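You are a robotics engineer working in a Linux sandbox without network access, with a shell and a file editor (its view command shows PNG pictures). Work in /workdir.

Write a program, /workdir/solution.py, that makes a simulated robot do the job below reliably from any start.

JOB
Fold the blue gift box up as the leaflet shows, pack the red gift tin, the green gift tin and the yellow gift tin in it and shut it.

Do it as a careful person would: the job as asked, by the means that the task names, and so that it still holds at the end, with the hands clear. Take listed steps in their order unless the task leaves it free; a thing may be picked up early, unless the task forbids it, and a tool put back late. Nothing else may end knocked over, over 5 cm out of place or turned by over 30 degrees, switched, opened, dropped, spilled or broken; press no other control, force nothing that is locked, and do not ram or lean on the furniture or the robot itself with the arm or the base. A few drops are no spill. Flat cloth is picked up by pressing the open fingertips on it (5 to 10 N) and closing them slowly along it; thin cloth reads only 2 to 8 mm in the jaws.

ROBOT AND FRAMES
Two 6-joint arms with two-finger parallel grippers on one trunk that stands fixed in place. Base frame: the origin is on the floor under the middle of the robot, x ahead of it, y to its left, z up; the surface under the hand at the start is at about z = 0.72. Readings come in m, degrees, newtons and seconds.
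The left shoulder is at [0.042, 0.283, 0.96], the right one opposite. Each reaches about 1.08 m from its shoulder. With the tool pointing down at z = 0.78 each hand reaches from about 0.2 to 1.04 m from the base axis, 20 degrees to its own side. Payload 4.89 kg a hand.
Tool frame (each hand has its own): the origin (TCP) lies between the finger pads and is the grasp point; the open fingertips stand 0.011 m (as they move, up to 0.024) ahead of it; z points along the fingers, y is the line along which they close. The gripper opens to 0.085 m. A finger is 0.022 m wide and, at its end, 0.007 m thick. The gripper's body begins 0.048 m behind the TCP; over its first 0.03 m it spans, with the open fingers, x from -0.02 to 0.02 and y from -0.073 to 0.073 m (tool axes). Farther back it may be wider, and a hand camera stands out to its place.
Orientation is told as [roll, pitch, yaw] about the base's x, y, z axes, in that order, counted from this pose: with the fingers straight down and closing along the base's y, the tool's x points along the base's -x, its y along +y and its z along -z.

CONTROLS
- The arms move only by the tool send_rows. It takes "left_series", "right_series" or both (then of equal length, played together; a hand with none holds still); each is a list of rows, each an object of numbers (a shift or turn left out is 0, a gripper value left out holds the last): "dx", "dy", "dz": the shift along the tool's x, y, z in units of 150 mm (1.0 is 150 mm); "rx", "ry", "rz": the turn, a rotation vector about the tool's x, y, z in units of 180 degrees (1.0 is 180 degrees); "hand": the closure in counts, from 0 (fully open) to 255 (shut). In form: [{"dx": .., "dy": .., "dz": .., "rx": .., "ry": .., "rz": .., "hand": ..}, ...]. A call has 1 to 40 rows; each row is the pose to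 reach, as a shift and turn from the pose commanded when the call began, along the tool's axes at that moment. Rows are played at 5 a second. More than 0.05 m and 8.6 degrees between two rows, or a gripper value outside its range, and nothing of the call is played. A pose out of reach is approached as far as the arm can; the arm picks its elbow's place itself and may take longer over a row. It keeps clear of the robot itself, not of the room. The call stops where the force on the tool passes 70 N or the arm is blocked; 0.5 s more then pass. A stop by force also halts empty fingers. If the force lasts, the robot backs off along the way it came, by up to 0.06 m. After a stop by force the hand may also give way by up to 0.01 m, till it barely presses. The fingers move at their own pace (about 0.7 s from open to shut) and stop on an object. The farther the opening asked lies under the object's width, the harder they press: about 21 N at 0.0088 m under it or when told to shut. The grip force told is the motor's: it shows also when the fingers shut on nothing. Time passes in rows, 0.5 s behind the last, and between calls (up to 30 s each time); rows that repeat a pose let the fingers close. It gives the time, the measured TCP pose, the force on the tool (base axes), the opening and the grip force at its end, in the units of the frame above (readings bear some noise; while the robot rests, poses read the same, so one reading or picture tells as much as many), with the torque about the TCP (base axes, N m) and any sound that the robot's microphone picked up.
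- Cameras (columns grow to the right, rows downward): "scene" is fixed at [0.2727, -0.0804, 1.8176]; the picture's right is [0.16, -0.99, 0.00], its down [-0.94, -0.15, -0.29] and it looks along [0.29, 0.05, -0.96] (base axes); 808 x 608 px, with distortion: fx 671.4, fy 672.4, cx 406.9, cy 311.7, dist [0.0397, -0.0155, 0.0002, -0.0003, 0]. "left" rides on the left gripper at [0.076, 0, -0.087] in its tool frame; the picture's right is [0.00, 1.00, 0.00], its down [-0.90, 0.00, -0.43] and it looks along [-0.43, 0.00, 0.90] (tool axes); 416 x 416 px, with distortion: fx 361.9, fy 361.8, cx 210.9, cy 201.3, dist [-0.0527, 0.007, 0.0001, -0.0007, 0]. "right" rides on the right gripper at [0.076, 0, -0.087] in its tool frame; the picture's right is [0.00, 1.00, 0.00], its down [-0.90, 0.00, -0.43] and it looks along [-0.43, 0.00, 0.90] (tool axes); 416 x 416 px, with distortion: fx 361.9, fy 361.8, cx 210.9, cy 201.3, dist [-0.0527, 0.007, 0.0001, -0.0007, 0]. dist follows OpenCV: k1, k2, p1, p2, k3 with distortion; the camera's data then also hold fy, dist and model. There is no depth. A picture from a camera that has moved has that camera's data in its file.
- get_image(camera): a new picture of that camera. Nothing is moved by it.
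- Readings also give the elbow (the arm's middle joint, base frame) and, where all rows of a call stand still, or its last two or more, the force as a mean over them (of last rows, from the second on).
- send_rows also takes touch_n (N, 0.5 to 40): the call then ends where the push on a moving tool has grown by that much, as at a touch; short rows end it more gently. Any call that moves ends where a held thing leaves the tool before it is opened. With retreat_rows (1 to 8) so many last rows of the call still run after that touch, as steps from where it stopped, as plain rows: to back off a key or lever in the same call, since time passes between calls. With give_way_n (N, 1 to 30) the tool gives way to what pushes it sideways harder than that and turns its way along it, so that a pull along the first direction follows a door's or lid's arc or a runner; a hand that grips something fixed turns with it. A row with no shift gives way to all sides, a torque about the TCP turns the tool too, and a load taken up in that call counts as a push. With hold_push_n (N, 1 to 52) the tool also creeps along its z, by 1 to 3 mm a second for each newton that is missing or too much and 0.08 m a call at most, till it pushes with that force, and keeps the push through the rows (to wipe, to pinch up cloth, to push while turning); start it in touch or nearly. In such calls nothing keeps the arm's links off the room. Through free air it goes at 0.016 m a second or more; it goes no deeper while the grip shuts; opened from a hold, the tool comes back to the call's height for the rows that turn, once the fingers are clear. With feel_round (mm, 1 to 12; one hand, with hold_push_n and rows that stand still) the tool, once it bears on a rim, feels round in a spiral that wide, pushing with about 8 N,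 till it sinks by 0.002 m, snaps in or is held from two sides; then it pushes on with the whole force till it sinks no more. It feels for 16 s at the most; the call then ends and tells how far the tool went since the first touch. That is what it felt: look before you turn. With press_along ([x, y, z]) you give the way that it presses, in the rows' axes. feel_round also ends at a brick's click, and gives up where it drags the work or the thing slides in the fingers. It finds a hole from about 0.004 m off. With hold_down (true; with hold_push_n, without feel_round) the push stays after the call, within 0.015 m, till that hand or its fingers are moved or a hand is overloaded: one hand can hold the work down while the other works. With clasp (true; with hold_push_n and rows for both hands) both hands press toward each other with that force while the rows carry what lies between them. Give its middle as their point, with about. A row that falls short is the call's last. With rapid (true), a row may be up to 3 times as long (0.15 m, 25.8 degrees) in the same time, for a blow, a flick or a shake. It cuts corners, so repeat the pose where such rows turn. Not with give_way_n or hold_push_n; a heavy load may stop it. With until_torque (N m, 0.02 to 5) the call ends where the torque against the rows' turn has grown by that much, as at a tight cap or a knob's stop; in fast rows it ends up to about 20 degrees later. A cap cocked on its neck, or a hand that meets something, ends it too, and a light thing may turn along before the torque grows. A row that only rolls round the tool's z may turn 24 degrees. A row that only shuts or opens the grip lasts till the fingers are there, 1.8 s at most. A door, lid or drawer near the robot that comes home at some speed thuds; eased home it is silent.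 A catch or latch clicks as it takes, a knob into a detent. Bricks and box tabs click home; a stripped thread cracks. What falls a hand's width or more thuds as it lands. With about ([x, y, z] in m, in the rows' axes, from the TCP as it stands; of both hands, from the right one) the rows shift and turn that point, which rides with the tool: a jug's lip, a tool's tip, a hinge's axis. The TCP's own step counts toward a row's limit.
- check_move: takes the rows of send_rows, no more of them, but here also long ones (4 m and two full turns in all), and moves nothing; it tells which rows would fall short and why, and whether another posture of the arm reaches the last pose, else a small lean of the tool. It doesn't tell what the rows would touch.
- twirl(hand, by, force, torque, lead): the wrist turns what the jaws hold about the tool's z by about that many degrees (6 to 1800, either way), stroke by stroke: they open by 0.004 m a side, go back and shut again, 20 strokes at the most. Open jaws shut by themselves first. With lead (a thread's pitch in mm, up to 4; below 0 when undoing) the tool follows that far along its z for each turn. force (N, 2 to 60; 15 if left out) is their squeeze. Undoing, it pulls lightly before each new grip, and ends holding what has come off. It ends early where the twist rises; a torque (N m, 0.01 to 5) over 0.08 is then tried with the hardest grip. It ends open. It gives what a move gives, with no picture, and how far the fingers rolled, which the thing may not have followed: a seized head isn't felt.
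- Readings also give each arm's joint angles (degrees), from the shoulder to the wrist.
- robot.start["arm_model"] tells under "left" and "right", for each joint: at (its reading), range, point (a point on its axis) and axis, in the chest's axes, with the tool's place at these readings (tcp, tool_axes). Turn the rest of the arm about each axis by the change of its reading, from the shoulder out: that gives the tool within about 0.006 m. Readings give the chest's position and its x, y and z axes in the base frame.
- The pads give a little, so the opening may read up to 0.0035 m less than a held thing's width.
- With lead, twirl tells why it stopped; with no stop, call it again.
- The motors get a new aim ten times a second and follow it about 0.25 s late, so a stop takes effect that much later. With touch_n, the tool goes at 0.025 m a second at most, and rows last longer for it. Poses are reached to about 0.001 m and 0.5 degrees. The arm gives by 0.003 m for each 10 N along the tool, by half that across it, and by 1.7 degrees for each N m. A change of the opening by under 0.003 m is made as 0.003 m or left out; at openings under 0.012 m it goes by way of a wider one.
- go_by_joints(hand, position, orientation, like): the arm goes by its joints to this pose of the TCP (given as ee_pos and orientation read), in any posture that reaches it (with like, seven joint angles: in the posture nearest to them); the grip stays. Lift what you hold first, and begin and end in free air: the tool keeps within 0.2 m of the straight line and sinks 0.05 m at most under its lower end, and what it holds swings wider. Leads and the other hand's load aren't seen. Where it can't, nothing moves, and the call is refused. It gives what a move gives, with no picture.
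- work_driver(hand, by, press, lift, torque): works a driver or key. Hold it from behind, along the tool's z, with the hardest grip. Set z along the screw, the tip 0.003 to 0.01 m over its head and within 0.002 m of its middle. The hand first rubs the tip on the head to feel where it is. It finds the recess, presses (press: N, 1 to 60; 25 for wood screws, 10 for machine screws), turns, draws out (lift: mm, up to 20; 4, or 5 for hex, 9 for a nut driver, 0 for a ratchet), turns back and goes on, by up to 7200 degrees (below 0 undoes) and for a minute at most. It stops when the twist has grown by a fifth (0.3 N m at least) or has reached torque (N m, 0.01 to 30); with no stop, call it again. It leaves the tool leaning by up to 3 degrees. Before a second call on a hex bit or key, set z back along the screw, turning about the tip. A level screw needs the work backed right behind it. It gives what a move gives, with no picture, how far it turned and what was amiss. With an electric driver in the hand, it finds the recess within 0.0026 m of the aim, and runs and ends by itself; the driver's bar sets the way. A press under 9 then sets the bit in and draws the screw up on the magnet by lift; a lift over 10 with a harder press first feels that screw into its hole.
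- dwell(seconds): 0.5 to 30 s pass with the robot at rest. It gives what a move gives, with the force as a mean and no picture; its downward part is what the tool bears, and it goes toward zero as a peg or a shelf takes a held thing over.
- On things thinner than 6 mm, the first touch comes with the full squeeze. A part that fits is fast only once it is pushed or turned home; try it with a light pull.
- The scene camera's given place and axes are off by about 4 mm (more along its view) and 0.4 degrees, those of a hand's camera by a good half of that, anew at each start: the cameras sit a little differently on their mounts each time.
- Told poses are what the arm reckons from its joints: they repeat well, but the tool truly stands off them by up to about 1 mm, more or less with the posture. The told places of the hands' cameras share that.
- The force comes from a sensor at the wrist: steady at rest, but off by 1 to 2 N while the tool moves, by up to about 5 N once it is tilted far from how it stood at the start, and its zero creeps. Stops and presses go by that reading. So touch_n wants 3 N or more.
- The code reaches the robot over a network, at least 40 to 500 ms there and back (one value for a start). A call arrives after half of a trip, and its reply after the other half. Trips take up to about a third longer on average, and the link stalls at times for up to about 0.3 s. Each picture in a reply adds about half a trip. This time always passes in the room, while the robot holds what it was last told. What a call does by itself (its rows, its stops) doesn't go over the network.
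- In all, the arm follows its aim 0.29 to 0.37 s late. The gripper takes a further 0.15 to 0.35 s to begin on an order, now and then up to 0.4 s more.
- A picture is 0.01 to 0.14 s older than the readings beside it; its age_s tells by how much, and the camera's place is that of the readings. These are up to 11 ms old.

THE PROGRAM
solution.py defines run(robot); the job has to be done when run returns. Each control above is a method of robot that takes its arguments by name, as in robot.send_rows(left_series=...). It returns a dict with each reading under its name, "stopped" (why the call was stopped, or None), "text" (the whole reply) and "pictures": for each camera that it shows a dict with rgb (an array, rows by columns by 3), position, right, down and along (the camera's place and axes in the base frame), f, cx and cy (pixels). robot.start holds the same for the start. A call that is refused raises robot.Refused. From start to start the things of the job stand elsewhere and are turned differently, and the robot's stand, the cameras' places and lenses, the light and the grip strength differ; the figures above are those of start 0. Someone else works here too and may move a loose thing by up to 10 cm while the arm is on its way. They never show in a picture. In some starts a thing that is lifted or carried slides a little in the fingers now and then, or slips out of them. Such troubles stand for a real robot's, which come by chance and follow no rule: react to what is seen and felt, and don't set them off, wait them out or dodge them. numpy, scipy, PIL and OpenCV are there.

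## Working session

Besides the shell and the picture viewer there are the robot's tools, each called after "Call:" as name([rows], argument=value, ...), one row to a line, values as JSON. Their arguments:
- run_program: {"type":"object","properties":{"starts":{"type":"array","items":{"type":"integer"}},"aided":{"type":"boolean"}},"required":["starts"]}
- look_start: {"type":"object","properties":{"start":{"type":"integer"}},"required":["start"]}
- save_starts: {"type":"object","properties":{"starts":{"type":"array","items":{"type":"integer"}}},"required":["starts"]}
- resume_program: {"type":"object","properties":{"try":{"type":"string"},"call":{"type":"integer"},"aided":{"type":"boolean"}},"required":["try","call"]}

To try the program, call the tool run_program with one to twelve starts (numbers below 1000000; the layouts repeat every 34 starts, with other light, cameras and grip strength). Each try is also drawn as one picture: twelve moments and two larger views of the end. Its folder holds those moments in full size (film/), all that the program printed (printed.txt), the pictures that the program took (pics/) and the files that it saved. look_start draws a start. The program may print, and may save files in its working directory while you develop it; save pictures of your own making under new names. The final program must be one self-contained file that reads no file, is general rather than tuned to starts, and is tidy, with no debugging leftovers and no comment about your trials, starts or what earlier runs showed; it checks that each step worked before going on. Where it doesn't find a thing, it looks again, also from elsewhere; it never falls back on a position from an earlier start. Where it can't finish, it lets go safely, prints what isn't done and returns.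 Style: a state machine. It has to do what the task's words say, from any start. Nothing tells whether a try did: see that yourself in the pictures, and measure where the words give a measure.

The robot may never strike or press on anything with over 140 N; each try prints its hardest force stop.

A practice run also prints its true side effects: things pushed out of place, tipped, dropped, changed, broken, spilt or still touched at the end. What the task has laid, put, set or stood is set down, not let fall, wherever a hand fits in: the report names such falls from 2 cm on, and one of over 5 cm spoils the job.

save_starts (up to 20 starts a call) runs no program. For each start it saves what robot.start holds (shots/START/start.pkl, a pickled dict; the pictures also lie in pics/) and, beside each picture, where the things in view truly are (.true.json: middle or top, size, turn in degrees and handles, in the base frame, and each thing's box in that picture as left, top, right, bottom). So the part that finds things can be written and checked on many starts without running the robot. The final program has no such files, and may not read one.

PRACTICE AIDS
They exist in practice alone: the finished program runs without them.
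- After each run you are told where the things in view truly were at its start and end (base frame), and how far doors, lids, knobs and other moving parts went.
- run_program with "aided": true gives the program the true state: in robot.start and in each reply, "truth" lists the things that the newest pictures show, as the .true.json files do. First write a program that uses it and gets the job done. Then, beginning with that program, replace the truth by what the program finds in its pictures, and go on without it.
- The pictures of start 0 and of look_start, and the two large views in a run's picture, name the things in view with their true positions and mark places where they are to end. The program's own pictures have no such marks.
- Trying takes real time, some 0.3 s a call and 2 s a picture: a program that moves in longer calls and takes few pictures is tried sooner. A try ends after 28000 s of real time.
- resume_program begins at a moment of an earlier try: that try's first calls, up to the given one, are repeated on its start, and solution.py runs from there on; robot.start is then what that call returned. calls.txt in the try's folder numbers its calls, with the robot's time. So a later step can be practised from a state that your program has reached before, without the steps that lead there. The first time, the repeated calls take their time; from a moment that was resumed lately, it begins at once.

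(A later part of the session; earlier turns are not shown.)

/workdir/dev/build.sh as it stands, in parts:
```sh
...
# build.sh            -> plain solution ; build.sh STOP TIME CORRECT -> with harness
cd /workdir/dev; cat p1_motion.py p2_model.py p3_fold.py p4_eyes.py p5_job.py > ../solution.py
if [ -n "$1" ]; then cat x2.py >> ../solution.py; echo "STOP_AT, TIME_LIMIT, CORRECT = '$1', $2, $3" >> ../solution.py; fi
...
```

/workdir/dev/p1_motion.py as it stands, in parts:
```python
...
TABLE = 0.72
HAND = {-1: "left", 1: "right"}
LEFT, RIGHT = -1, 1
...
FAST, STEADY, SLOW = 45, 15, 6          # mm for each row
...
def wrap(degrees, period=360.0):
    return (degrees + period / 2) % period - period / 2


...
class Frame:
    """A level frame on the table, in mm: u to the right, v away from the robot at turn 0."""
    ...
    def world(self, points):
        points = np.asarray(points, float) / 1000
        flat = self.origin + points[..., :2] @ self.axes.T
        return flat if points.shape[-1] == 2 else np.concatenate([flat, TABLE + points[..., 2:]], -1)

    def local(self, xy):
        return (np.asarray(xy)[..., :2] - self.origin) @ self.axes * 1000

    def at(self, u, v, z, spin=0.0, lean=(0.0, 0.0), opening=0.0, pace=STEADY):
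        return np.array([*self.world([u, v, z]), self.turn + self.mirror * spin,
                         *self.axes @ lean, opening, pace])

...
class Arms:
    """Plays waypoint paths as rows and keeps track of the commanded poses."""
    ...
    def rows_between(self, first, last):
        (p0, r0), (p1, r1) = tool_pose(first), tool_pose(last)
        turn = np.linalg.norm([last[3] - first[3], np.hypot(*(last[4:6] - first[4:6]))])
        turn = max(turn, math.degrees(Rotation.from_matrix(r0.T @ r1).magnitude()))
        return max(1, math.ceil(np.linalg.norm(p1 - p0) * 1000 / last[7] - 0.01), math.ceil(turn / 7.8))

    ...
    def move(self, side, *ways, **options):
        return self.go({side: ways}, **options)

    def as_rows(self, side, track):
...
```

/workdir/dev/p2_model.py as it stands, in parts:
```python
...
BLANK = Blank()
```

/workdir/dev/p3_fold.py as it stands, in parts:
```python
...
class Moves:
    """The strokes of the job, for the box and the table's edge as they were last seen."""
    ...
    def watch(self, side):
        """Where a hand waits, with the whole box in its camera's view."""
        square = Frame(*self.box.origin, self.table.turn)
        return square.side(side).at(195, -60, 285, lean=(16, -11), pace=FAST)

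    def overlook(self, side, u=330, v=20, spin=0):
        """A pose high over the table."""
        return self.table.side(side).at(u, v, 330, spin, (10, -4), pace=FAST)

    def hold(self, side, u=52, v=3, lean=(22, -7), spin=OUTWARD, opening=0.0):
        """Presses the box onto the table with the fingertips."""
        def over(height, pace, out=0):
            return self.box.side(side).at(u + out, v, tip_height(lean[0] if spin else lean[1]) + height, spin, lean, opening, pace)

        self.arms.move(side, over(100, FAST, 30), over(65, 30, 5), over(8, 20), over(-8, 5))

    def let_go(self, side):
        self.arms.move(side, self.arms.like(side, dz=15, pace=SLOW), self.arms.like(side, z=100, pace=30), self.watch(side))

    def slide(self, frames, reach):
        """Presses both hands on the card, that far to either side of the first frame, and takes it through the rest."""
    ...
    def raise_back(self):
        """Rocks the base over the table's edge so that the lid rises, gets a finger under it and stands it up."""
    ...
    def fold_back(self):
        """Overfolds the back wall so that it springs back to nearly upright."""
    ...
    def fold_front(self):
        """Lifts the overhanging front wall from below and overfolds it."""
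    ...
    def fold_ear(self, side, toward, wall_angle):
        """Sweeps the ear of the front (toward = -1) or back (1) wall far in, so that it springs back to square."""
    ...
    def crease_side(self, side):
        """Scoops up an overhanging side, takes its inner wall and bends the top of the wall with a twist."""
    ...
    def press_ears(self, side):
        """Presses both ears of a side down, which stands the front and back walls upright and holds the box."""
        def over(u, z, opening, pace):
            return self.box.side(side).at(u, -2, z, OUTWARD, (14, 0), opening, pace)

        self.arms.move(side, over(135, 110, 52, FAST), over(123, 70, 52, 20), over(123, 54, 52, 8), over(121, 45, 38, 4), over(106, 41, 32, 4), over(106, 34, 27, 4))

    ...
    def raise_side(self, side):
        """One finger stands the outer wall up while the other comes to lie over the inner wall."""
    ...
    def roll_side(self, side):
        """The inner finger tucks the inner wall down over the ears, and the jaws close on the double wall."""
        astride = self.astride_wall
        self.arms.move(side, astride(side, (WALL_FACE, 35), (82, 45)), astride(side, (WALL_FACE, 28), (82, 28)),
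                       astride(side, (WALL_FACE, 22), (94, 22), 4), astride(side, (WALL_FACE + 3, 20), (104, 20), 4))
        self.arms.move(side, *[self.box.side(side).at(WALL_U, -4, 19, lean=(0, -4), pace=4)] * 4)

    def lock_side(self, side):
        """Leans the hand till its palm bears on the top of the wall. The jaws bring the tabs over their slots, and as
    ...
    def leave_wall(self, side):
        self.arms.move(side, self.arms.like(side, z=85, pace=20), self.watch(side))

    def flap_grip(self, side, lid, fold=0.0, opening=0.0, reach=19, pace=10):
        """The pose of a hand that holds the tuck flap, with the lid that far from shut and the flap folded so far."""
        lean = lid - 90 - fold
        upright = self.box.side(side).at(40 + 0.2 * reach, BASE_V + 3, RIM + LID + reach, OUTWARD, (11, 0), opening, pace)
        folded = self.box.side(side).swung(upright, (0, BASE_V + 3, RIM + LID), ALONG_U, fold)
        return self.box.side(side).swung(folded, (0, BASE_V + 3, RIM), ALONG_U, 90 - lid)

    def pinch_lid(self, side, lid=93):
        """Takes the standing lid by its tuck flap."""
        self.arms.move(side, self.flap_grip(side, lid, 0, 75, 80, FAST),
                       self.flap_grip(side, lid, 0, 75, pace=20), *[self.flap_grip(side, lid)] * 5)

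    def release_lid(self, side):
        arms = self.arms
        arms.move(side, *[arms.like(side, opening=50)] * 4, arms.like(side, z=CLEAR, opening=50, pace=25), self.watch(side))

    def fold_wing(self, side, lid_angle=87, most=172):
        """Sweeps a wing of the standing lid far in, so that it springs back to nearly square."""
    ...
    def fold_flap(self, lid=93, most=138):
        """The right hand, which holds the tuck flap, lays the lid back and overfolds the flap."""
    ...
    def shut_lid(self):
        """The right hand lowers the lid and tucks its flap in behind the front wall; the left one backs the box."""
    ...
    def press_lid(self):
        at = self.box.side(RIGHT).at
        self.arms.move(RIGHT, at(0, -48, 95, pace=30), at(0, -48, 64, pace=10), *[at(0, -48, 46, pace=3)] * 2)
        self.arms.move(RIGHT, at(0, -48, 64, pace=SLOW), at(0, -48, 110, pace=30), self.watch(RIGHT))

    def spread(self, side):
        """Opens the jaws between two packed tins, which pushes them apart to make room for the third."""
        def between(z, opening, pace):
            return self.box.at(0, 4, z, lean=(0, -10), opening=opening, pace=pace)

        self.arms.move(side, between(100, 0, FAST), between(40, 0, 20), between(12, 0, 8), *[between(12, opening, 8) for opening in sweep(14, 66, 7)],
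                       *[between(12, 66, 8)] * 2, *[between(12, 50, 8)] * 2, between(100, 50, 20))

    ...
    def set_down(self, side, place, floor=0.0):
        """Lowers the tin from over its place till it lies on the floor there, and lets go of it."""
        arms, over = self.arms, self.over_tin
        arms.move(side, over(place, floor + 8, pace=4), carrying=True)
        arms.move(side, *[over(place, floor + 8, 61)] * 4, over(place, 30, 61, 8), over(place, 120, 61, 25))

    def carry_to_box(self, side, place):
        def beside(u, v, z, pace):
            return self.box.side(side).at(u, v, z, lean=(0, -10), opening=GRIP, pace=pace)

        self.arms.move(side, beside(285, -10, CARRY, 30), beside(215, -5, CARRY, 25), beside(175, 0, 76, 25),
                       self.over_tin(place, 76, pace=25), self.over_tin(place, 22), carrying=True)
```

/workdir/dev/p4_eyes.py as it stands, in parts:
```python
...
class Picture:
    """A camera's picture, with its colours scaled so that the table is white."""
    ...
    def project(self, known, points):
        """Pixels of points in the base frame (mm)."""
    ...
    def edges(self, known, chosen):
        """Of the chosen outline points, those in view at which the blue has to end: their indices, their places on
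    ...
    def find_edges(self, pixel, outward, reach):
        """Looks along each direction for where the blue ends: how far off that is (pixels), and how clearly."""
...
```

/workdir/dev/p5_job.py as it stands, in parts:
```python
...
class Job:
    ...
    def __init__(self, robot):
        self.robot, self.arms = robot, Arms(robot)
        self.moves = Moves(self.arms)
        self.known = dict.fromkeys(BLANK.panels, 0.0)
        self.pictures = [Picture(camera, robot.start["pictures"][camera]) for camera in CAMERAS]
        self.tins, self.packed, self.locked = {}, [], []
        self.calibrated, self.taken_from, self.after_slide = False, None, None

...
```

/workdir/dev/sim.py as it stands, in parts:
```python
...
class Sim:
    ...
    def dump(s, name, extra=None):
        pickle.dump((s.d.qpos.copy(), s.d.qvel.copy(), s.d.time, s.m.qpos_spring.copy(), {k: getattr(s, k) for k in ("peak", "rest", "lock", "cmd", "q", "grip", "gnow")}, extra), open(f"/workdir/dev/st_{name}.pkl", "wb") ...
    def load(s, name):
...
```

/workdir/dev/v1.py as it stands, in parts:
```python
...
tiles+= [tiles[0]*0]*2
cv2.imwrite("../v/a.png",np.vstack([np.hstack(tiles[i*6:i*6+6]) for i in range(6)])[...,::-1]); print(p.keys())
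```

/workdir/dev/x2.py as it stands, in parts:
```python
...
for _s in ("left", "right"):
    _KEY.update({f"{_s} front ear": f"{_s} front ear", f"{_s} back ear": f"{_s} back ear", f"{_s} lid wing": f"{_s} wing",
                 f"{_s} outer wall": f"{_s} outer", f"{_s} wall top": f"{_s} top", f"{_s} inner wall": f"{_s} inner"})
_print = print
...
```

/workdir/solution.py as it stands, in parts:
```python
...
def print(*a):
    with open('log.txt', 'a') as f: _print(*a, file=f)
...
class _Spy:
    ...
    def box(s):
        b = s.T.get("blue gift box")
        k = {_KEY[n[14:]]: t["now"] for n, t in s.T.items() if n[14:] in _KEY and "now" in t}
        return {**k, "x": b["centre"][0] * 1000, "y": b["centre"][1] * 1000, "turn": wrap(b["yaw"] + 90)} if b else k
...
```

```bash
cd /workdir/runs; grep -h "out of reach" 028_*/log.txt | cut -c1-260 | sort | uniq -c | sort -rn | head; for s in 73 92 76; do echo == $s; sed -n '/> raise_back/,$p' 028_start$s/log.txt | grep -v "^  L.* \(red\|green\|yellow\) (" | cut -c1-150; done
```

```text
      1     #79 t=207 stop=None ["left hand out of reach, approached as far as the arm can: row 32 (row 32: the arm would meet the robot's body; short by 0.008 m and 2.0 degrees)"]
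      1     #76 t=208 stop=None ["left hand out of reach, approached as far as the arm can: row 31 (row 31: the arm would meet the robot's body; short by 0.004 m and 1.0 degrees)"]
      1     #76 t=184 stop=None ["left hand out of reach, approached as far as the arm can: row 32 (row 32: the arm would meet the robot's body; short by 0.01 m and 3.0 degrees)"]
      1     #56 t=147 stop=None ["left hand out of reach, approached as far as the arm can: row 31 (row 31: the arm would meet the robot's body; short by 0.006 m and 2.0 degrees)"]
      1     #332 t=946 stop=None ["left hand out of reach, approached as far as the arm can: row 32 (row 32: the arm would meet the robot's body; short by 0.01 m and 3.0 degrees)"]
      1     #272 t=770 stop=None ["left hand out of reach, approached as far as the arm can: row 32 (row 32: the arm would meet the robot's body; short by 0.01 m and 3.0 degrees)"]
      1     #207 t=578 stop=None ["left hand out of reach, approached as far as the arm can: row 32 (row 32: the arm would meet the robot's body; short by 0.008 m and 2.0 degrees)"]
      1     #148 t=404 stop=None ["left hand out of reach, approached as far as the arm can: row 32 (row 32: the arm would meet the robot's body; short by 0.01 m and 3.0 degrees)"]
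== 73
> raise_back #73 t=156 F=2
    #77 t=174 stop=stopped in row 9 (right hand): the held thing left the tool; the commanded pose is now the measured one []
    #81 t=190 stop=stopped in row 5 (right hand): the held thing left the tool; the commanded pose is now the measured one []
  L16 follow 2s sup 449/717 err 0.5 -1.1 -0.1 | lw=9
> raise_back #86 t=195 F=24
> fold_back #86 t=195 F=0
    #91 t=226 stop=stopped in row 5 (right hand): the held thing left the tool; the commanded pose is now the measured one []
  L17 follow 3s sup 450/719 err 0.9 -1.0 0.1 | lw=6 x=570
> fold_front #96 t=232 F=33
  L18 follow 1s sup 594/1073 err 1.6 -0.6 -0.2 | rfe=-33 lfe=-33 x=573 | MISS rfe+33 lfe+33
> fold_ears #105 t=268 F=18
  L19 follow 2s sup 553/965 err 2.0 -0.6 -0.2 | rfe=77 lfe=78 lbe=75 rbe=76
> fold_ears #123 t=340 F=20
> fold_side #123 t=340 F=0
    #139 t=409 stop=None ['heard: click, click']
  L20 follow 1s sup 520/972 err 13.1 -0.2 -0.0 | rt=94 rfe=90 ro=90 ri=85 rbe=90 x=577 | MISS lid-13 x+13
> fold_side #147 t=425 F=56
    #158 t=477 stop=None ['heard: click, click']
  L21 follow 1s sup 481/1120 err 0.9 -0.9 0.1 | lt=95 lfe=90 lo=90 li=84
> pack #165 t=490 F=47
> slide #165 t=490 F=0
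  L22 follow 1s sup 762/1125 err 0.6 -0.5 0.3 | x=649
> slide #171 t=506 F=2
  L23 follow 1s sup 766/1128 err 0.4 -0.9 0.0 | front=89 lbe=90 x=646
> pack #176 t=519 F=2
  L25 held red [-0.3 -2.4] dz 3.0 yaw 0 tilt 0 w 54.0
  L26 held red [-0.9 -1.4] dz 3.0 yaw -0 tilt 0 w 54.0
  L27 follow 1s sup 754/1115 err 0.5 -1.0 -0.0 |
> pack #192 t=548 F=2
  L30 held green [ 0.2 -2.1] dz 2.0 yaw 0 tilt 0 w 54.0
  L31 held green [-1.  -1.5] dz 3.0 yaw 0 tilt 0 w 54.0
  L32 follow 1s sup 763/1124 err 0.6 -0.7 -0.0 |
> pack #212 t=580 F=2
  L34 held yellow [ 0.7 -0.6] dz 2.0 yaw 1 tilt 0 w 54.0
  L35 held yellow [-0.7 -1.6] dz 2.0 yaw 0 tilt 0 w 54.0
  L36 follow 1s sup 761/1115 err 0.6 -0.7 -0.0 |
> fold_wings #230 t=619 F=2
  L37 follow 1s sup 798/1190 err 0.3 -0.5 0.0 | lw=88 rw=89
> fold_wings #244 t=668 F=2
> fold_flap #244 t=668 F=0
  L38 follow 2s sup 886/1285 err 0.3 -0.8 0.3 | flap=73 lid=-35 x=648
> shut #254 t=701 F=2
    #264 t=742 stop=stopped in row 7 (right hand): the held thing left the tool; the commanded pose is now the measured one []
  L39 follow 2s sup 723/1074 err 0.2 -1.1 0.0 | flap=57 lid=53 back=91 | MISS lw-12 flap+30 lid+38
> shut #269 t=746 F=23
    #274 t=771 stop=stopped in row 14 (right hand): the held thing left the tool; the commanded pose is now the measured one []
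  L40 follow 2s sup 814/1051 err 0.1 -1.0 0.4 | lid=92 flap=88 | MISS lw-18 lid-8
Done: the box is folded, packed and shut.
cpu 35
== 92
> raise_back #51 t=72 F=2
    #55 t=90 stop=stopped in row 9 (right hand): the held thing left the tool; the commanded pose is now the measured one []
    #59 t=106 stop=stopped in row 5 (right hand): the held thing left the tool; the commanded pose is now the measured one []
  L12 follow 2s sup 449/718 err -0.3 0.7 -0.2 | lw=9 x=621
> raise_back #64 t=111 F=26
> slide #64 t=111 F=0
  L13 follow 1s sup 446/738 err 0.2 -0.2 -0.1 | x=633 y=0
> raise_back #69 t=125 F=2
> fold_back #69 t=125 F=0
    #74 t=154 stop=stopped in row 5 (right hand): the held thing left the tool; the commanded pose is now the measured one []
  L14 follow 3s sup 411/729 err 0.2 0.3 0.0 | lw=57 | MISS lw-46
> raise_back #79 t=162 F=23
    #86 t=195 stop=stopped in row 4 (right hand): the held thing left the tool; the commanded pose is now the measured one []
  L15 follow 2s sup 439/723 err 0.2 0.3 0.1 |
> raise_back #91 t=201 F=25
> fold_back #91 t=201 F=0
  L16 follow 2s sup 426/702 err 1.3 0.4 -0.2 | x=630
> fold_front #100 t=233 F=26
  L17 follow 1s sup 567/1031 err 0.8 0.6 0.3 | lfe=-33 rfe=-33 x=634 turn=-2 | MISS lfe+33 rfe+33
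> fold_ears #109 t=268 F=16
  L18 follow 2s sup 516/1001 err 0.5 0.6 0.4 | lfe=76 rfe=76 rbe=74 lbe=75 | MISS rfe+33
> fold_ears #127 t=337 F=18
> fold_side #127 t=337 F=0
    #136 t=380 stop=stopped in row 11 (right hand): the held thing left the tool; the commanded pose is now the measured one []
    #143 t=400 stop=None ['heard: click, click']
  L19 follow 1s sup 530/1114 err 1.6 -0.0 -0.1 | lw=29 rt=94 rfe=90 ro=90 ri=85 rbe=90 x=637
> fold_side #150 t=414 F=46
> slide #150 t=414 F=0
  L20 follow 1s sup 547/1153 err 0.9 0.6 -0.0 | x=632
> fold_side #155 t=427 F=1
    #165 t=471 stop=stopped in row 3 (left hand): the force on the tool passed its limit at 74 N (the readings are from after the stop); the commanded
fold_side: a move was stopped: stopped in row 3 (left hand): the force on the tool passed its limit at 74 N (the readings are from after the stop); th
> fold_side #169 t=484 F=57
  L21 follow 1s sup 396/1086 err 1.3 -0.2 -0.6 | lw=62 li=-44 lt=82 lfe=85 lo=48 x=628 | MISS lw-21 li+45 lt-83 lo-48
    #183 t=534 stop=None ['heard: click, click']
  L22 follow 1s sup 544/1187 err 0.6 0.0 0.2 | lw=74 lt=96 lfe=90 lo=90 li=85 x=634 turn=-3
> pack #191 t=549 F=43
> slide #191 t=549 F=0
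  L23 follow 1s sup 795/1199 err 0.3 0.5 0.2 | lbe=90 x=701 turn=0
> slide #197 t=564 F=1
  L24 follow 1s sup 785/1188 err 0.2 -0.0 -0.4 | x=698
> pack #202 t=576 F=2
  L26 held red [0.5 0. ] dz 3.0 yaw 0 tilt 0 w 54.1
  L27 held red [0.  1.3] dz 2.0 yaw 0 tilt 0 w 54.1
  L28 follow 1s sup 789/1196 err 0.2 0.0 -0.4 | front=89
> pack #218 t=600 F=3
  L30 held green [ 0.  -0.8] dz 5.0 yaw 0 tilt 0 w 54.1
  L31 held green [0.1 0.3] dz 3.0 yaw 0 tilt 0 w 54.1
  L32 follow 1s sup 789/1194 err 0.2 0.1 -0.4 |
> pack #234 t=626 F=2
  L34 held yellow [ 1.5 -0.3] dz 2.0 yaw 1 tilt 0 w 54.1
  L35 held yellow [2.2 0.8] dz 12.0 yaw 0 tilt 1 w 54.1
  L36 follow 1s sup 768/1203 err 0.3 0.4 0.2 | x=707 y=-28 turn=-7
> fold_wings #252 t=659 F=23
  L37 follow 1s sup 908/1310 err 0.2 0.4 0.1 | rw=88 lw=88
> fold_wings #266 t=704 F=3
> fold_flap #266 t=704 F=0
  L38 follow 2s sup 976/1401 err 0.1 0.0 -0.1 | flap=72 lid=-35 x=709
> shut #276 t=736 F=4
  L39 follow 2s sup 809/1062 err 0.3 0.2 -0.1 | lid=91 flap=88 back=91 | MISS lid-8
> shut #290 t=777 F=10
  L40 follow 2s sup 809/1063 err 99.0 99.0 99.0 |
> shut #304 t=819 F=10
  L41 follow 2s sup 812/1064 err 99.0 99.0 99.0 |
> shut #318 t=860 F=13
  L42 follow 2s sup 809/1064 err 99.0 99.0 99.0 |
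> shut #332 t=900 F=12
  L43 follow 2s sup 812/1065 err 99.0 99.0 99.0 |
> shut #346 t=942 F=13
  L44 follow 2s sup 814/1067 err 99.0 99.0 99.0 |
> shut #360 t=983 F=13
END time 1002.0
cpu 47
== 76
> raise_back #51 t=74 F=2
    #55 t=92 stop=stopped in row 8 (right hand): the held thing left the tool; the commanded pose is now the measured one []
    #59 t=108 stop=stopped in row 5 (right hand): the held thing left the tool; the commanded pose is now the measured one []
  L12 follow 2s sup 435/722 err -0.3 -0.3 -0.5 | lw=9
> raise_back #64 t=113 F=25
> fold_back #64 t=113 F=0
  L13 follow 2s sup 372/706 err -0.4 -0.0 0.4 | lw=6 x=580
> fold_front #73 t=146 F=35
  L14 follow 1s sup 493/986 err -0.5 -0.0 -0.0 | lfe=-33 rfe=-33 | MISS lfe+33 rfe+33
> fold_ears #82 t=181 F=19
  L15 follow 2s sup 521/986 err 0.6 0.0 -0.1 | rfe=76 lfe=76 rbe=74 lbe=76 | MISS rfe+25
> fold_ears #100 t=250 F=20
> fold_side #100 t=250 F=0
    #115 t=311 stop=None ['heard: click, click']
  L16 follow 1s sup 540/1128 err -0.2 -0.7 0.1 | rt=95 rfe=90 ro=90 ri=84 rbe=90 x=588
> fold_side #122 t=325 F=50
> slide #122 t=325 F=0
  L17 follow 1s sup 547/1125 err -0.7 -0.6 -0.1 | x=580
> fold_side #127 t=337 F=2
    #134 t=374 stop=stopped in row 11 (left hand): the held thing left the tool; the commanded pose is now the measured one []
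    #139 t=388 stop=None ['heard: click, click']
  L18 follow 1s sup 502/1096 err 1.6 -0.2 0.1 | lt=95 lfe=90 lo=90 li=84
> pack #146 t=402 F=52
> slide #146 t=402 F=0
  L19 follow 1s sup 655/1151 err -0.8 -0.2 -0.1 | lbe=90 x=648
> pack #152 t=416 F=2
  L21 held red [-0.2  1.4] dz 3.0 yaw 0 tilt 0 w 54.1
  L22 held red [-0.2  1.8] dz 2.0 yaw 0 tilt 0 w 54.1
  L23 follow 1s sup 643/1139 err -1.0 -0.2 -0.1 | front=89
> pack #168 t=439 F=2
  L25 held green [-0.8  2.6] dz 4.0 yaw -1 tilt 0 w 54.5
  L26 held green [-0.2  3.1] dz 3.0 yaw -1 tilt 0 w 54.5
  L27 follow 1s sup 644/1140 err -0.8 -0.1 -0.1 |
> pack #184 t=465 F=2
  L29 held yellow [-0.5  0.8] dz 1.0 yaw -0 tilt 0 w 54.1
  L30 held yellow [-0.2  0.8] dz 2.0 yaw 0 tilt 0 w 54.1
  L31 follow 1s sup 652/1137 err -0.7 -0.1 -0.1 |
> fold_wings #202 t=501 F=3
  L32 follow 1s sup 682/1243 err -1.1 -0.6 0.1 | rw=89 lw=88 | MISS rw+16
> fold_wings #216 t=546 F=4
> fold_flap #216 t=546 F=0
  L33 follow 2s sup 778/1288 err -0.1 -0.2 0.2 | flap=74 lid=-35 x=649
> shut #226 t=577 F=6
    #236 t=616 stop=stopped in row 6 (right hand): the held thing left the tool; the commanded pose is now the measured one []
  L34 follow 2s sup 506/1081 err -1.2 -0.3 0.1 | flap=59 lid=53 back=91 | MISS rw-8 flap+31 lid-19
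> shut #241 t=620 F=23
    #247 t=644 stop=stopped in row 2 (right hand): the held thing left the tool; the commanded pose is now the measured one []
  L35 follow 2s sup 673/988 err -0.1 -0.2 -0.3 | lid=91 flap=88 | MISS lid-9
> shut #256 t=662 F=9
  L36 follow 2s sup 703/1095 err 99.0 99.0 99.0 | | MISS rw-9 lid-22 flap+12
Done: the box is folded, packed and shut.
cpu 33
```

```bash
cd /workdir/dev; sed -n 54,60p ../runs/028_start85/calls.txt; cat > x3.py <<'EOF'


import sys
class DryArms(Arms):
    def __init__(s, robot):
        super().__init__(robot); s.home = dict(s.way); s.tag = ""; s.out = []
    def opening(s, side): return 54
    def go(s, paths, carrying=False, **options):
        f = sys._getframe(1); f = f.f_back if f.f_code.co_name == "move" else f
        for side, path in paths.items():
            track, now = [], s.way[side]
            for goal in path:
                track += list(np.linspace(now, goal, s.rows_between(now, goal) + 1)[1:]); now = goal
            for first in range(0, len(track), 35):
                part = track[first:first + 35]; high = part[0].copy(); high[2] = max(high[2], TABLE + 0.2)
                s.way[side] = s.home[side]
                rows = s.as_rows(side, list(np.linspace(s.home[side], high, 5)[1:]) + part)
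                text = s.robot.check_move(**{HAND[side] + "_series": rows})["text"]
                bad = [(int(r), why, d, a) for r, why, d, a in re.findall(r"row (\d+): ([^;]*); short by ([\d.]+) m and ([\d.]+)", text)]
                if "short" in text and not bad: s.out.append(text[:300])
                bad = [b for b in bad if b[0] > 4]
                if bad:
                    r, why, d, a = max(bad, key=lambda b: float(b[2])); w = part[r - 5]
                    s.out.append(f"{s.tag} {f.f_code.co_name} {HAND[side]} n={len(bad)} {why[-25:]} {d} {a} at {s.box.side(side).local(w[:2]).round()} z {(w[2] - TABLE) * 1000:.0f} {w[3:6].round()}")
                if not hasattr(s, "shown") and bad: s.shown = print(text[:700])
            s.way[side] = now
def run(robot):
    real = Arms(robot); real.go({side: [Frame(0.5, 0, 0).side(side).at(520, 0, 380, pace=FAST)] * 2 for side in HAND})
    arms = DryArms(robot); arms.home = dict(real.way); m = Moves(arms)
    for edge in EDGES:
        arms.tag = str(edge); m.table = Frame(edge, 0, 0); arms.box = m.box = Frame(edge + 0.019 if edge < 0.5 else edge + 0.03, 0, 0)
        arms.way = {side: m.watch(side) for side in HAND}
        TEST(m, arms)
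    with open("log.txt", "w") as f: print(*arms.out, sep="\n", file=f)
def TEST(m, arms):
    m.slide([Frame(*m.table.world((0, 130)), 50), Frame(*m.table.world((0, 130)), -50), Frame(*m.table.world((0, 69)), 0)], 140)
    for u, v, spin in ((210, 80, 85), (160, 190, 160)): arms.go({side: [m.box.side(side).at(u, v, 240, spin, pace=FAST)] for side in HAND})
    arms.go({side: [m.watch(side)] for side in HAND})
    m.raise_back(); m.fold_back(); m.fold_front()
    for side in HAND:
        m.hold(-side); m.fold_ear(side, -1, 77); m.fold_ear(side, 1, 77); arms.move(side, m.watch(side)); m.let_go(-side)
        m.crease_side(side); m.raise_side(side); m.press_ears(-side); m.roll_side(side); m.lock_side(side); m.leave_wall(side); m.let_go(-side)
    arms.box = m.box = Frame(m.table.origin[0] + 0.09, 0, 0)
    m.spread(RIGHT)
    for side in HAND:
        m.carry_to_box(side, m.box); m.set_down(side, m.box); m.pinch_lid(-side); m.fold_wing(side); arms.move(side, m.watch(side)); m.release_lid(-side)
    m.pinch_lid(RIGHT); m.fold_flap(); arms.move(RIGHT, m.watch(RIGHT)); m.shut_lid(); m.press_lid()
    for view in ((330, 20, 0), (430, 60, 30), (220, 170, 0), (330, 250, 100)): arms.go({side: [m.overlook(side, *view)] for side in HAND})
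EDGES = (0.40, 0.45, 0.50, 0.60)
EOF
cat p1_motion.py p2_model.py p3_fold.py x3.py > ../solution.py; python3 -m py_compile ../solution.py
```

```text
54 133.6 s get_image
55 139.9 s send_rows
56 147.1 s send_rows
57 154.4 s send_rows
58 162.5 s send_rows
59 166.0 s send_rows
60 167.4 s send_rows
```

Call:
run_program(starts=[51], aided=true)

```text
start 51: the program ran to its end; ended at 44 s after 505 calls; force stops 0; side effects: none; picture: runs/029_start51/film.png
truly, at the start (base frame, m): blue gift box middle [0.621, 0.07, 0.721], turned -84.0 degrees; red gift tin middle [0.573, -0.383, 0.731], turned -55.0 degrees; blue gift box inside top [0.625, 0.071, 0.722], turned -84.0 degrees; green gift tin middle [0.687, -0.215, 0.731], turned 40.0 degrees; yellow gift tin middle [0.502, 0.418, 0.731], turned -43.0 degrees; blue gift box left front ear middle [0.515, 0.202, 0.721], turned to -0.0 degrees (shut 90.0, open 0.0); blue gift box left outer wall middle [0.605, 0.211, 0.721], turned to 0.0 degrees (shut 90.0, open 0.0); blue gift box left wall top middle [0.602, 0.239, 0.721], turned to 0.0 degrees (shut 90.0, open 0.0); blue gift box front wall middle [0.53, 0.06, 0.721], turned to 0.0 degrees (shut 90.0, open 0.0); blue gift box left inner wall middle [0.599, 0.267, 0.721], turned to 0.0 degrees (shut 90.0, open 0.0); blue gift box left back ear middle [0.695, 0.222, 0.721], turned to 0.0 degrees (shut 90.0, open 0.0); blue gift box right inner wall middle [0.643, -0.127, 0.721], turned to 0.0 degrees (shut 90.0, open 0.0); blue gift box right front ear middle [0.547, -0.082, 0.721], turned to -0.0 degrees (shut 90.0, open 0.0); blue gift box right wall top middle [0.64, -0.099, 0.721], turned to 0.0 degrees (shut 90.0, open 0.0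); blue gift box back wall middle [0.712, 0.08, 0.721], turned to -0.0 degrees (shut 90.0, open 0.0); blue gift box right outer wall middle [0.637, -0.071, 0.721], turned to 0.0 degrees (shut 90.0, open 0.0)
truly, at the end (base frame, m): blue gift box middle [0.621, 0.07, 0.721], turned -84.0 degrees; red gift tin middle [0.573, -0.383, 0.731], turned -55.0 degrees; blue gift box inside top [0.625, 0.071, 0.722], turned -84.0 degrees; green gift tin middle [0.687, -0.215, 0.731], turned 40.0 degrees; yellow gift tin middle [0.502, 0.418, 0.731], turned -43.0 degrees
truly, parts that move: blue gift box left front ear turns from 90 (shut) to 0 (open) degrees: -0 at the start, -0 to -0 on the way, -0 at the end; blue gift box left outer wall turns from 90 (shut) to 0 (open) degrees: 0 at the start, 0 to 0 on the way, 0 at the end; blue gift box left wall top turns from 90 (shut) to 0 (open) degrees: 0 at the start, 0 to 0 on the way, 0 at the end; blue gift box front wall turns from 90 (shut) to 0 (open) degrees: 0 at the start, 0 to 0 on the way, 0 at the end; blue gift box left inner wall turns from 90 (shut) to 0 (open) degrees: 0 at the start, 0 to 0 on the way, 0 at the end; blue gift box left back ear turns from 90 (shut) to 0 (open) degrees: 0 at the start, 0 to 0 on the way, 0 at the end; blue gift box right inner wall turns from 90 (shut) to 0 (open) degrees: 0 at the start, 0 to 0 on the way, 0 at the end; blue gift box right front ear turns from 90 (shut) to 0 (open) degrees: -0 at the start, -0 to -0 on the way, -0 at the end
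left hand would fall short: row 36, 37 (row 36: the arm would meet the robot's body; short by 0.009 m and 2.0 degrees; another posture of the arm reaches the last pose)
```

```bash
cd /workdir; cut -c1-220 runs/029_start51/log.txt; sed -n 52,62p runs/028_start99/calls.txt | head -0; sed -n 42,47p runs/028_start99/calls.txt
```

```text
0.4 fold_front left n=1 uld meet the robot's body 0.009 2.0 at [  65. -113.] z -38 [-180.  -33.   10.]
0.4 fold_ear left n=1 uld meet the robot's body 0.027 0.0 at [ 161. -113.] z 92 [ 0.  0. 42.]
0.4 lock_side left n=1 uld meet the robot's body 0.016 0.0 at [113.  47.] z 26 [  0. -53.   0.]
0.4 lock_side left n=1 uld meet the robot's body 0.04 0.0 at [113.  47.] z 2 [  0. -53.   0.]
0.4 lock_side left n=1 uld meet the robot's body 0.036 0.0 at [113.  47.] z 5 [  0. -53.   0.]
0.4 lock_side left n=1 uld meet the robot's body 0.044 0.0 at [113.  47.] z -2 [  0. -53.   0.]
0.4 lock_side left n=1 uld meet the robot's body 0.04 0.0 at [113.  47.] z 2 [  0. -53.   0.]
0.4 lock_side left n=1 uld meet the robot's body 0.047 0.0 at [113.  47.] z -5 [  0. -53.   0.]
0.4 lock_side left n=1 uld meet the robot's body 0.049 0.0 at [113.  47.] z -7 [  0. -53.   0.]
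0.4 fold_ear right n=1 uld meet the robot's body 0.027 0.0 at [ 161. -113.] z 92 [  0.   0. -42.]
0.4 lock_side right n=1 uld meet the robot's body 0.016 0.0 at [113.  47.] z 26 [  0. -53.   0.]
0.4 lock_side right n=1 uld meet the robot's body 0.04 0.0 at [113.  47.] z 2 [  0. -53.   0.]
0.4 lock_side right n=1 uld meet the robot's body 0.038 0.0 at [113.  47.] z 5 [  0. -53.   0.]
0.4 lock_side right n=1 uld meet the robot's body 0.044 0.0 at [113.  47.] z -2 [  0. -53.   0.]
0.4 lock_side right n=1 uld meet the robot's body 0.04 0.0 at [113.  47.] z 2 [  0. -53.   0.]
0.4 lock_side right n=1 uld meet the robot's body 0.047 0.0 at [113.  47.] z -5 [  0. -53.   0.]
0.4 lock_side right n=1 uld meet the robot's body 0.049 0.0 at [113.  47.] z -7 [  0. -53.   0.]
0.45 fold_front left n=1 uld meet the robot's body 0.007 2.0 at [  65. -113.] z -38 [-180.  -33.   10.]
42 119.0 s get_image
43 126.6 s send_rows
44 135.7 s send_rows
45 143.4 s send_rows
46 151.7 s send_rows
47 155.1 s send_rows
```

```bash
cd /workdir/dev; cat > vlib.py <<'EOF'
from cam import *
import sys, time, glob, os
exec("".join(open("/workdir/dev/"+f).read() for f in ("p1_motion.py","p2_model.py","p3_fold.py","p4_eyes.py","p5_job.py")))
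KEY = {"front wall": "front", "back wall": "back", "lid": "lid", "tuck flap": "flap"}
for _s in ("left", "right"):
    KEY.update({f"{_s} front ear": f"{_s} front ear", f"{_s} back ear": f"{_s} back ear", f"{_s} lid wing": f"{_s} wing", f"{_s} outer wall": f"{_s} outer", f"{_s} wall top": f"{_s} top", f"{_s} inner wall": f"{_s} inner"})
def ab(n): return n if " " not in n else "".join(w[0] for w in n.split())
def rundir(r,s): return f"/workdir/runs/{r:03d}_start{s}"
def load(r,s,i):
    e=pickle.load(open(f"{rundir(r,s)}/look_{i:03d}.pkl","rb"))
    e["pics"]=[Picture(c,{**d,"rgb":cv2.imdecode(d["png"],1)}) for c,d in e["pictures"]]
    T=e["truth"]; k={KEY[n[14:]]:t["now"] for n,t in T.items() if n[14:] in KEY and "now" in t}; b=T.get("blue gift box")
    if b: k.update(x=b["centre"][0]*1000,y=b["centre"][1]*1000,turn=wrap(b["yaw"]+90))
    e["true"]=k; return e
def after(r,s,i):
    f=f"{rundir(r,s)}/look_{i+1:03d}.pkl"
    return pickle.load(open(f,"rb"))["known"] if os.path.exists(f) else None
def show(k): return " ".join(f"{ab(n)}={v:.0f}" for n,v in k.items() if isinstance(n,str) and abs(v)>1.5)
def draw(p,known,scale=1.0,reach=1.5):
    im=cv2.resize(p.data["rgb"][...,::-1].copy(),None,fx=scale,fy=scale,interpolation=cv2.INTER_CUBIC)
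    if known is None: return im
    i,f,px,o=p.edges(known,BLANK.owners>=0); off,cl=p.find_edges(px,o,reach)
    for q,c in zip(px,cl): cv2.circle(im,tuple(np.int32(((q+.5)*scale-.5)*8)),8,(0,255,0) if c>.5 else (0,0,255),-1,cv2.LINE_AA,3)
    return im
def crop(p,known,im,half=208):
    if p.camera!="scene": return im
    x,y=np.int32(p.project(known,np.array([known["x"]+30,known["y"],760.]))); return np.pad(im,((half,half),(half,half),(0,0)))[y:y+2*half,x:x+2*half]
def sheet(ims,cols,out="../v/a.png"):
    h=max(i.shape[0] for i in ims); w=max(i.shape[1] for i in ims); ims=[np.pad(i,((0,h-i.shape[0]),(0,w-i.shape[1]),(0,0))) for i in ims]; ims+=[ims[0]*0]*(-len(ims)%cols)
    cv2.imwrite(out,np.vstack([np.hstack(ims[i:i+cols]) for i in range(0,len(ims),cols)]))
EOF
python3 - <<'EOF'
from vlib import *
for s,L in ((92,(12,13,14,15,16)),(95,(9,10,11)),(73,(16,20,39)),(76,(12,)),(99,(6,))):
    for i in L:
        e=load(28,s,i); print(s,i,e["state"],"est",show(after(28,s,i))); print("      true",show(e["true"]),e["truth"].get("blue gift box lid",{}).get("centre"),len(e["truth"]))
print(e["truth"]["blue gift box"],e["truth"]["blue gift box left inner wall"])
ims=[]
for s,i in ((73,20),(73,39),(73,40)):
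    e=load(28,s,i); ims+=[crop(p,e["known"],draw(p,None)) for p in e["pics"]]
sheet(ims,3)
EOF
```

```text
92 12 raise_back est back=33 lw=9 x=629
      true lw=9 x=621 y=-6 None 16
92 13 slide est back=30 lw=9 x=633
      true lw=9 x=633 None 16
92 14 fold_back est back=22 lw=57 x=635
      true lw=57 x=635 None 16
92 15 raise_back est back=36 lw=56 x=635
      true lw=57 x=635 None 16
92 16 fold_back est back=78 lbe=-9 lw=56 rbe=-9 x=631
      true lw=57 x=630 [0.721, 0.001, 0.835] 16
95 9 raise_back est lw=6 lo=3 ro=2 x=525
      true x=513 turn=6 None 16
95 10 slide est back=14 lw=7 x=526
      true x=527 None 16
95 11 raise_back est back=36 lw=9 x=526
      true lw=9 x=527 None 16
73 16 raise_back est back=37 lw=9 x=574
      true lw=9 x=573 None 16
73 20 fold_side est front=74 back=100 lfe=78 lbe=75 lw=6 rfe=90 rbe=90 ro=90 rt=94 ri=85 x=577
      true lw=6 rt=94 lfe=78 rfe=90 ro=90 ri=85 lbe=75 rbe=90 x=577 [0.651, 0.001, 0.838] 16
73 39 shut est front=91 back=91 lid=53 flap=57 lfe=90 lbe=90 lw=88 lo=90 lt=95 li=84 rfe=90 rbe=89 rw=89 ro=90 rt=93 ri=86 x=650
      true lw=88 rw=89 flap=57 lt=95 rt=93 lo=90 ro=90 ri=86 li=84 lid=53 front=91 back=91 x=650 [0.662, 0.0, 0.811] 17
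76 12 raise_back est back=38 lw=9 x=576 y=2 turn=2
      true lw=9 x=576 y=2 turn=2 None 16
99 6 raise_back est back=37 lw=10 x=575
      true lw=10 x=574 None 16
{'name': 'blue gift box', 'centre': [0.574, 0.001, 0.721], 'size': [0.231, 0.132, 0.002], 'yaw': -89.0, 'tilt': 0, 'foot_top_z': [0.72, 0.722]} {'name': 'blue gift box left inner wall', 'centre': [0.57, 0.2, 0.721], 'handles': [[0.569, 0.217, 0.721]], 'moves': 'turns', 'axis': [1.0, 0.02, 0.0], 'pivot': [0.57, 0.174, 0.721], 'now': -0.0, 'shut_open': [90.0, 0.0]}
```

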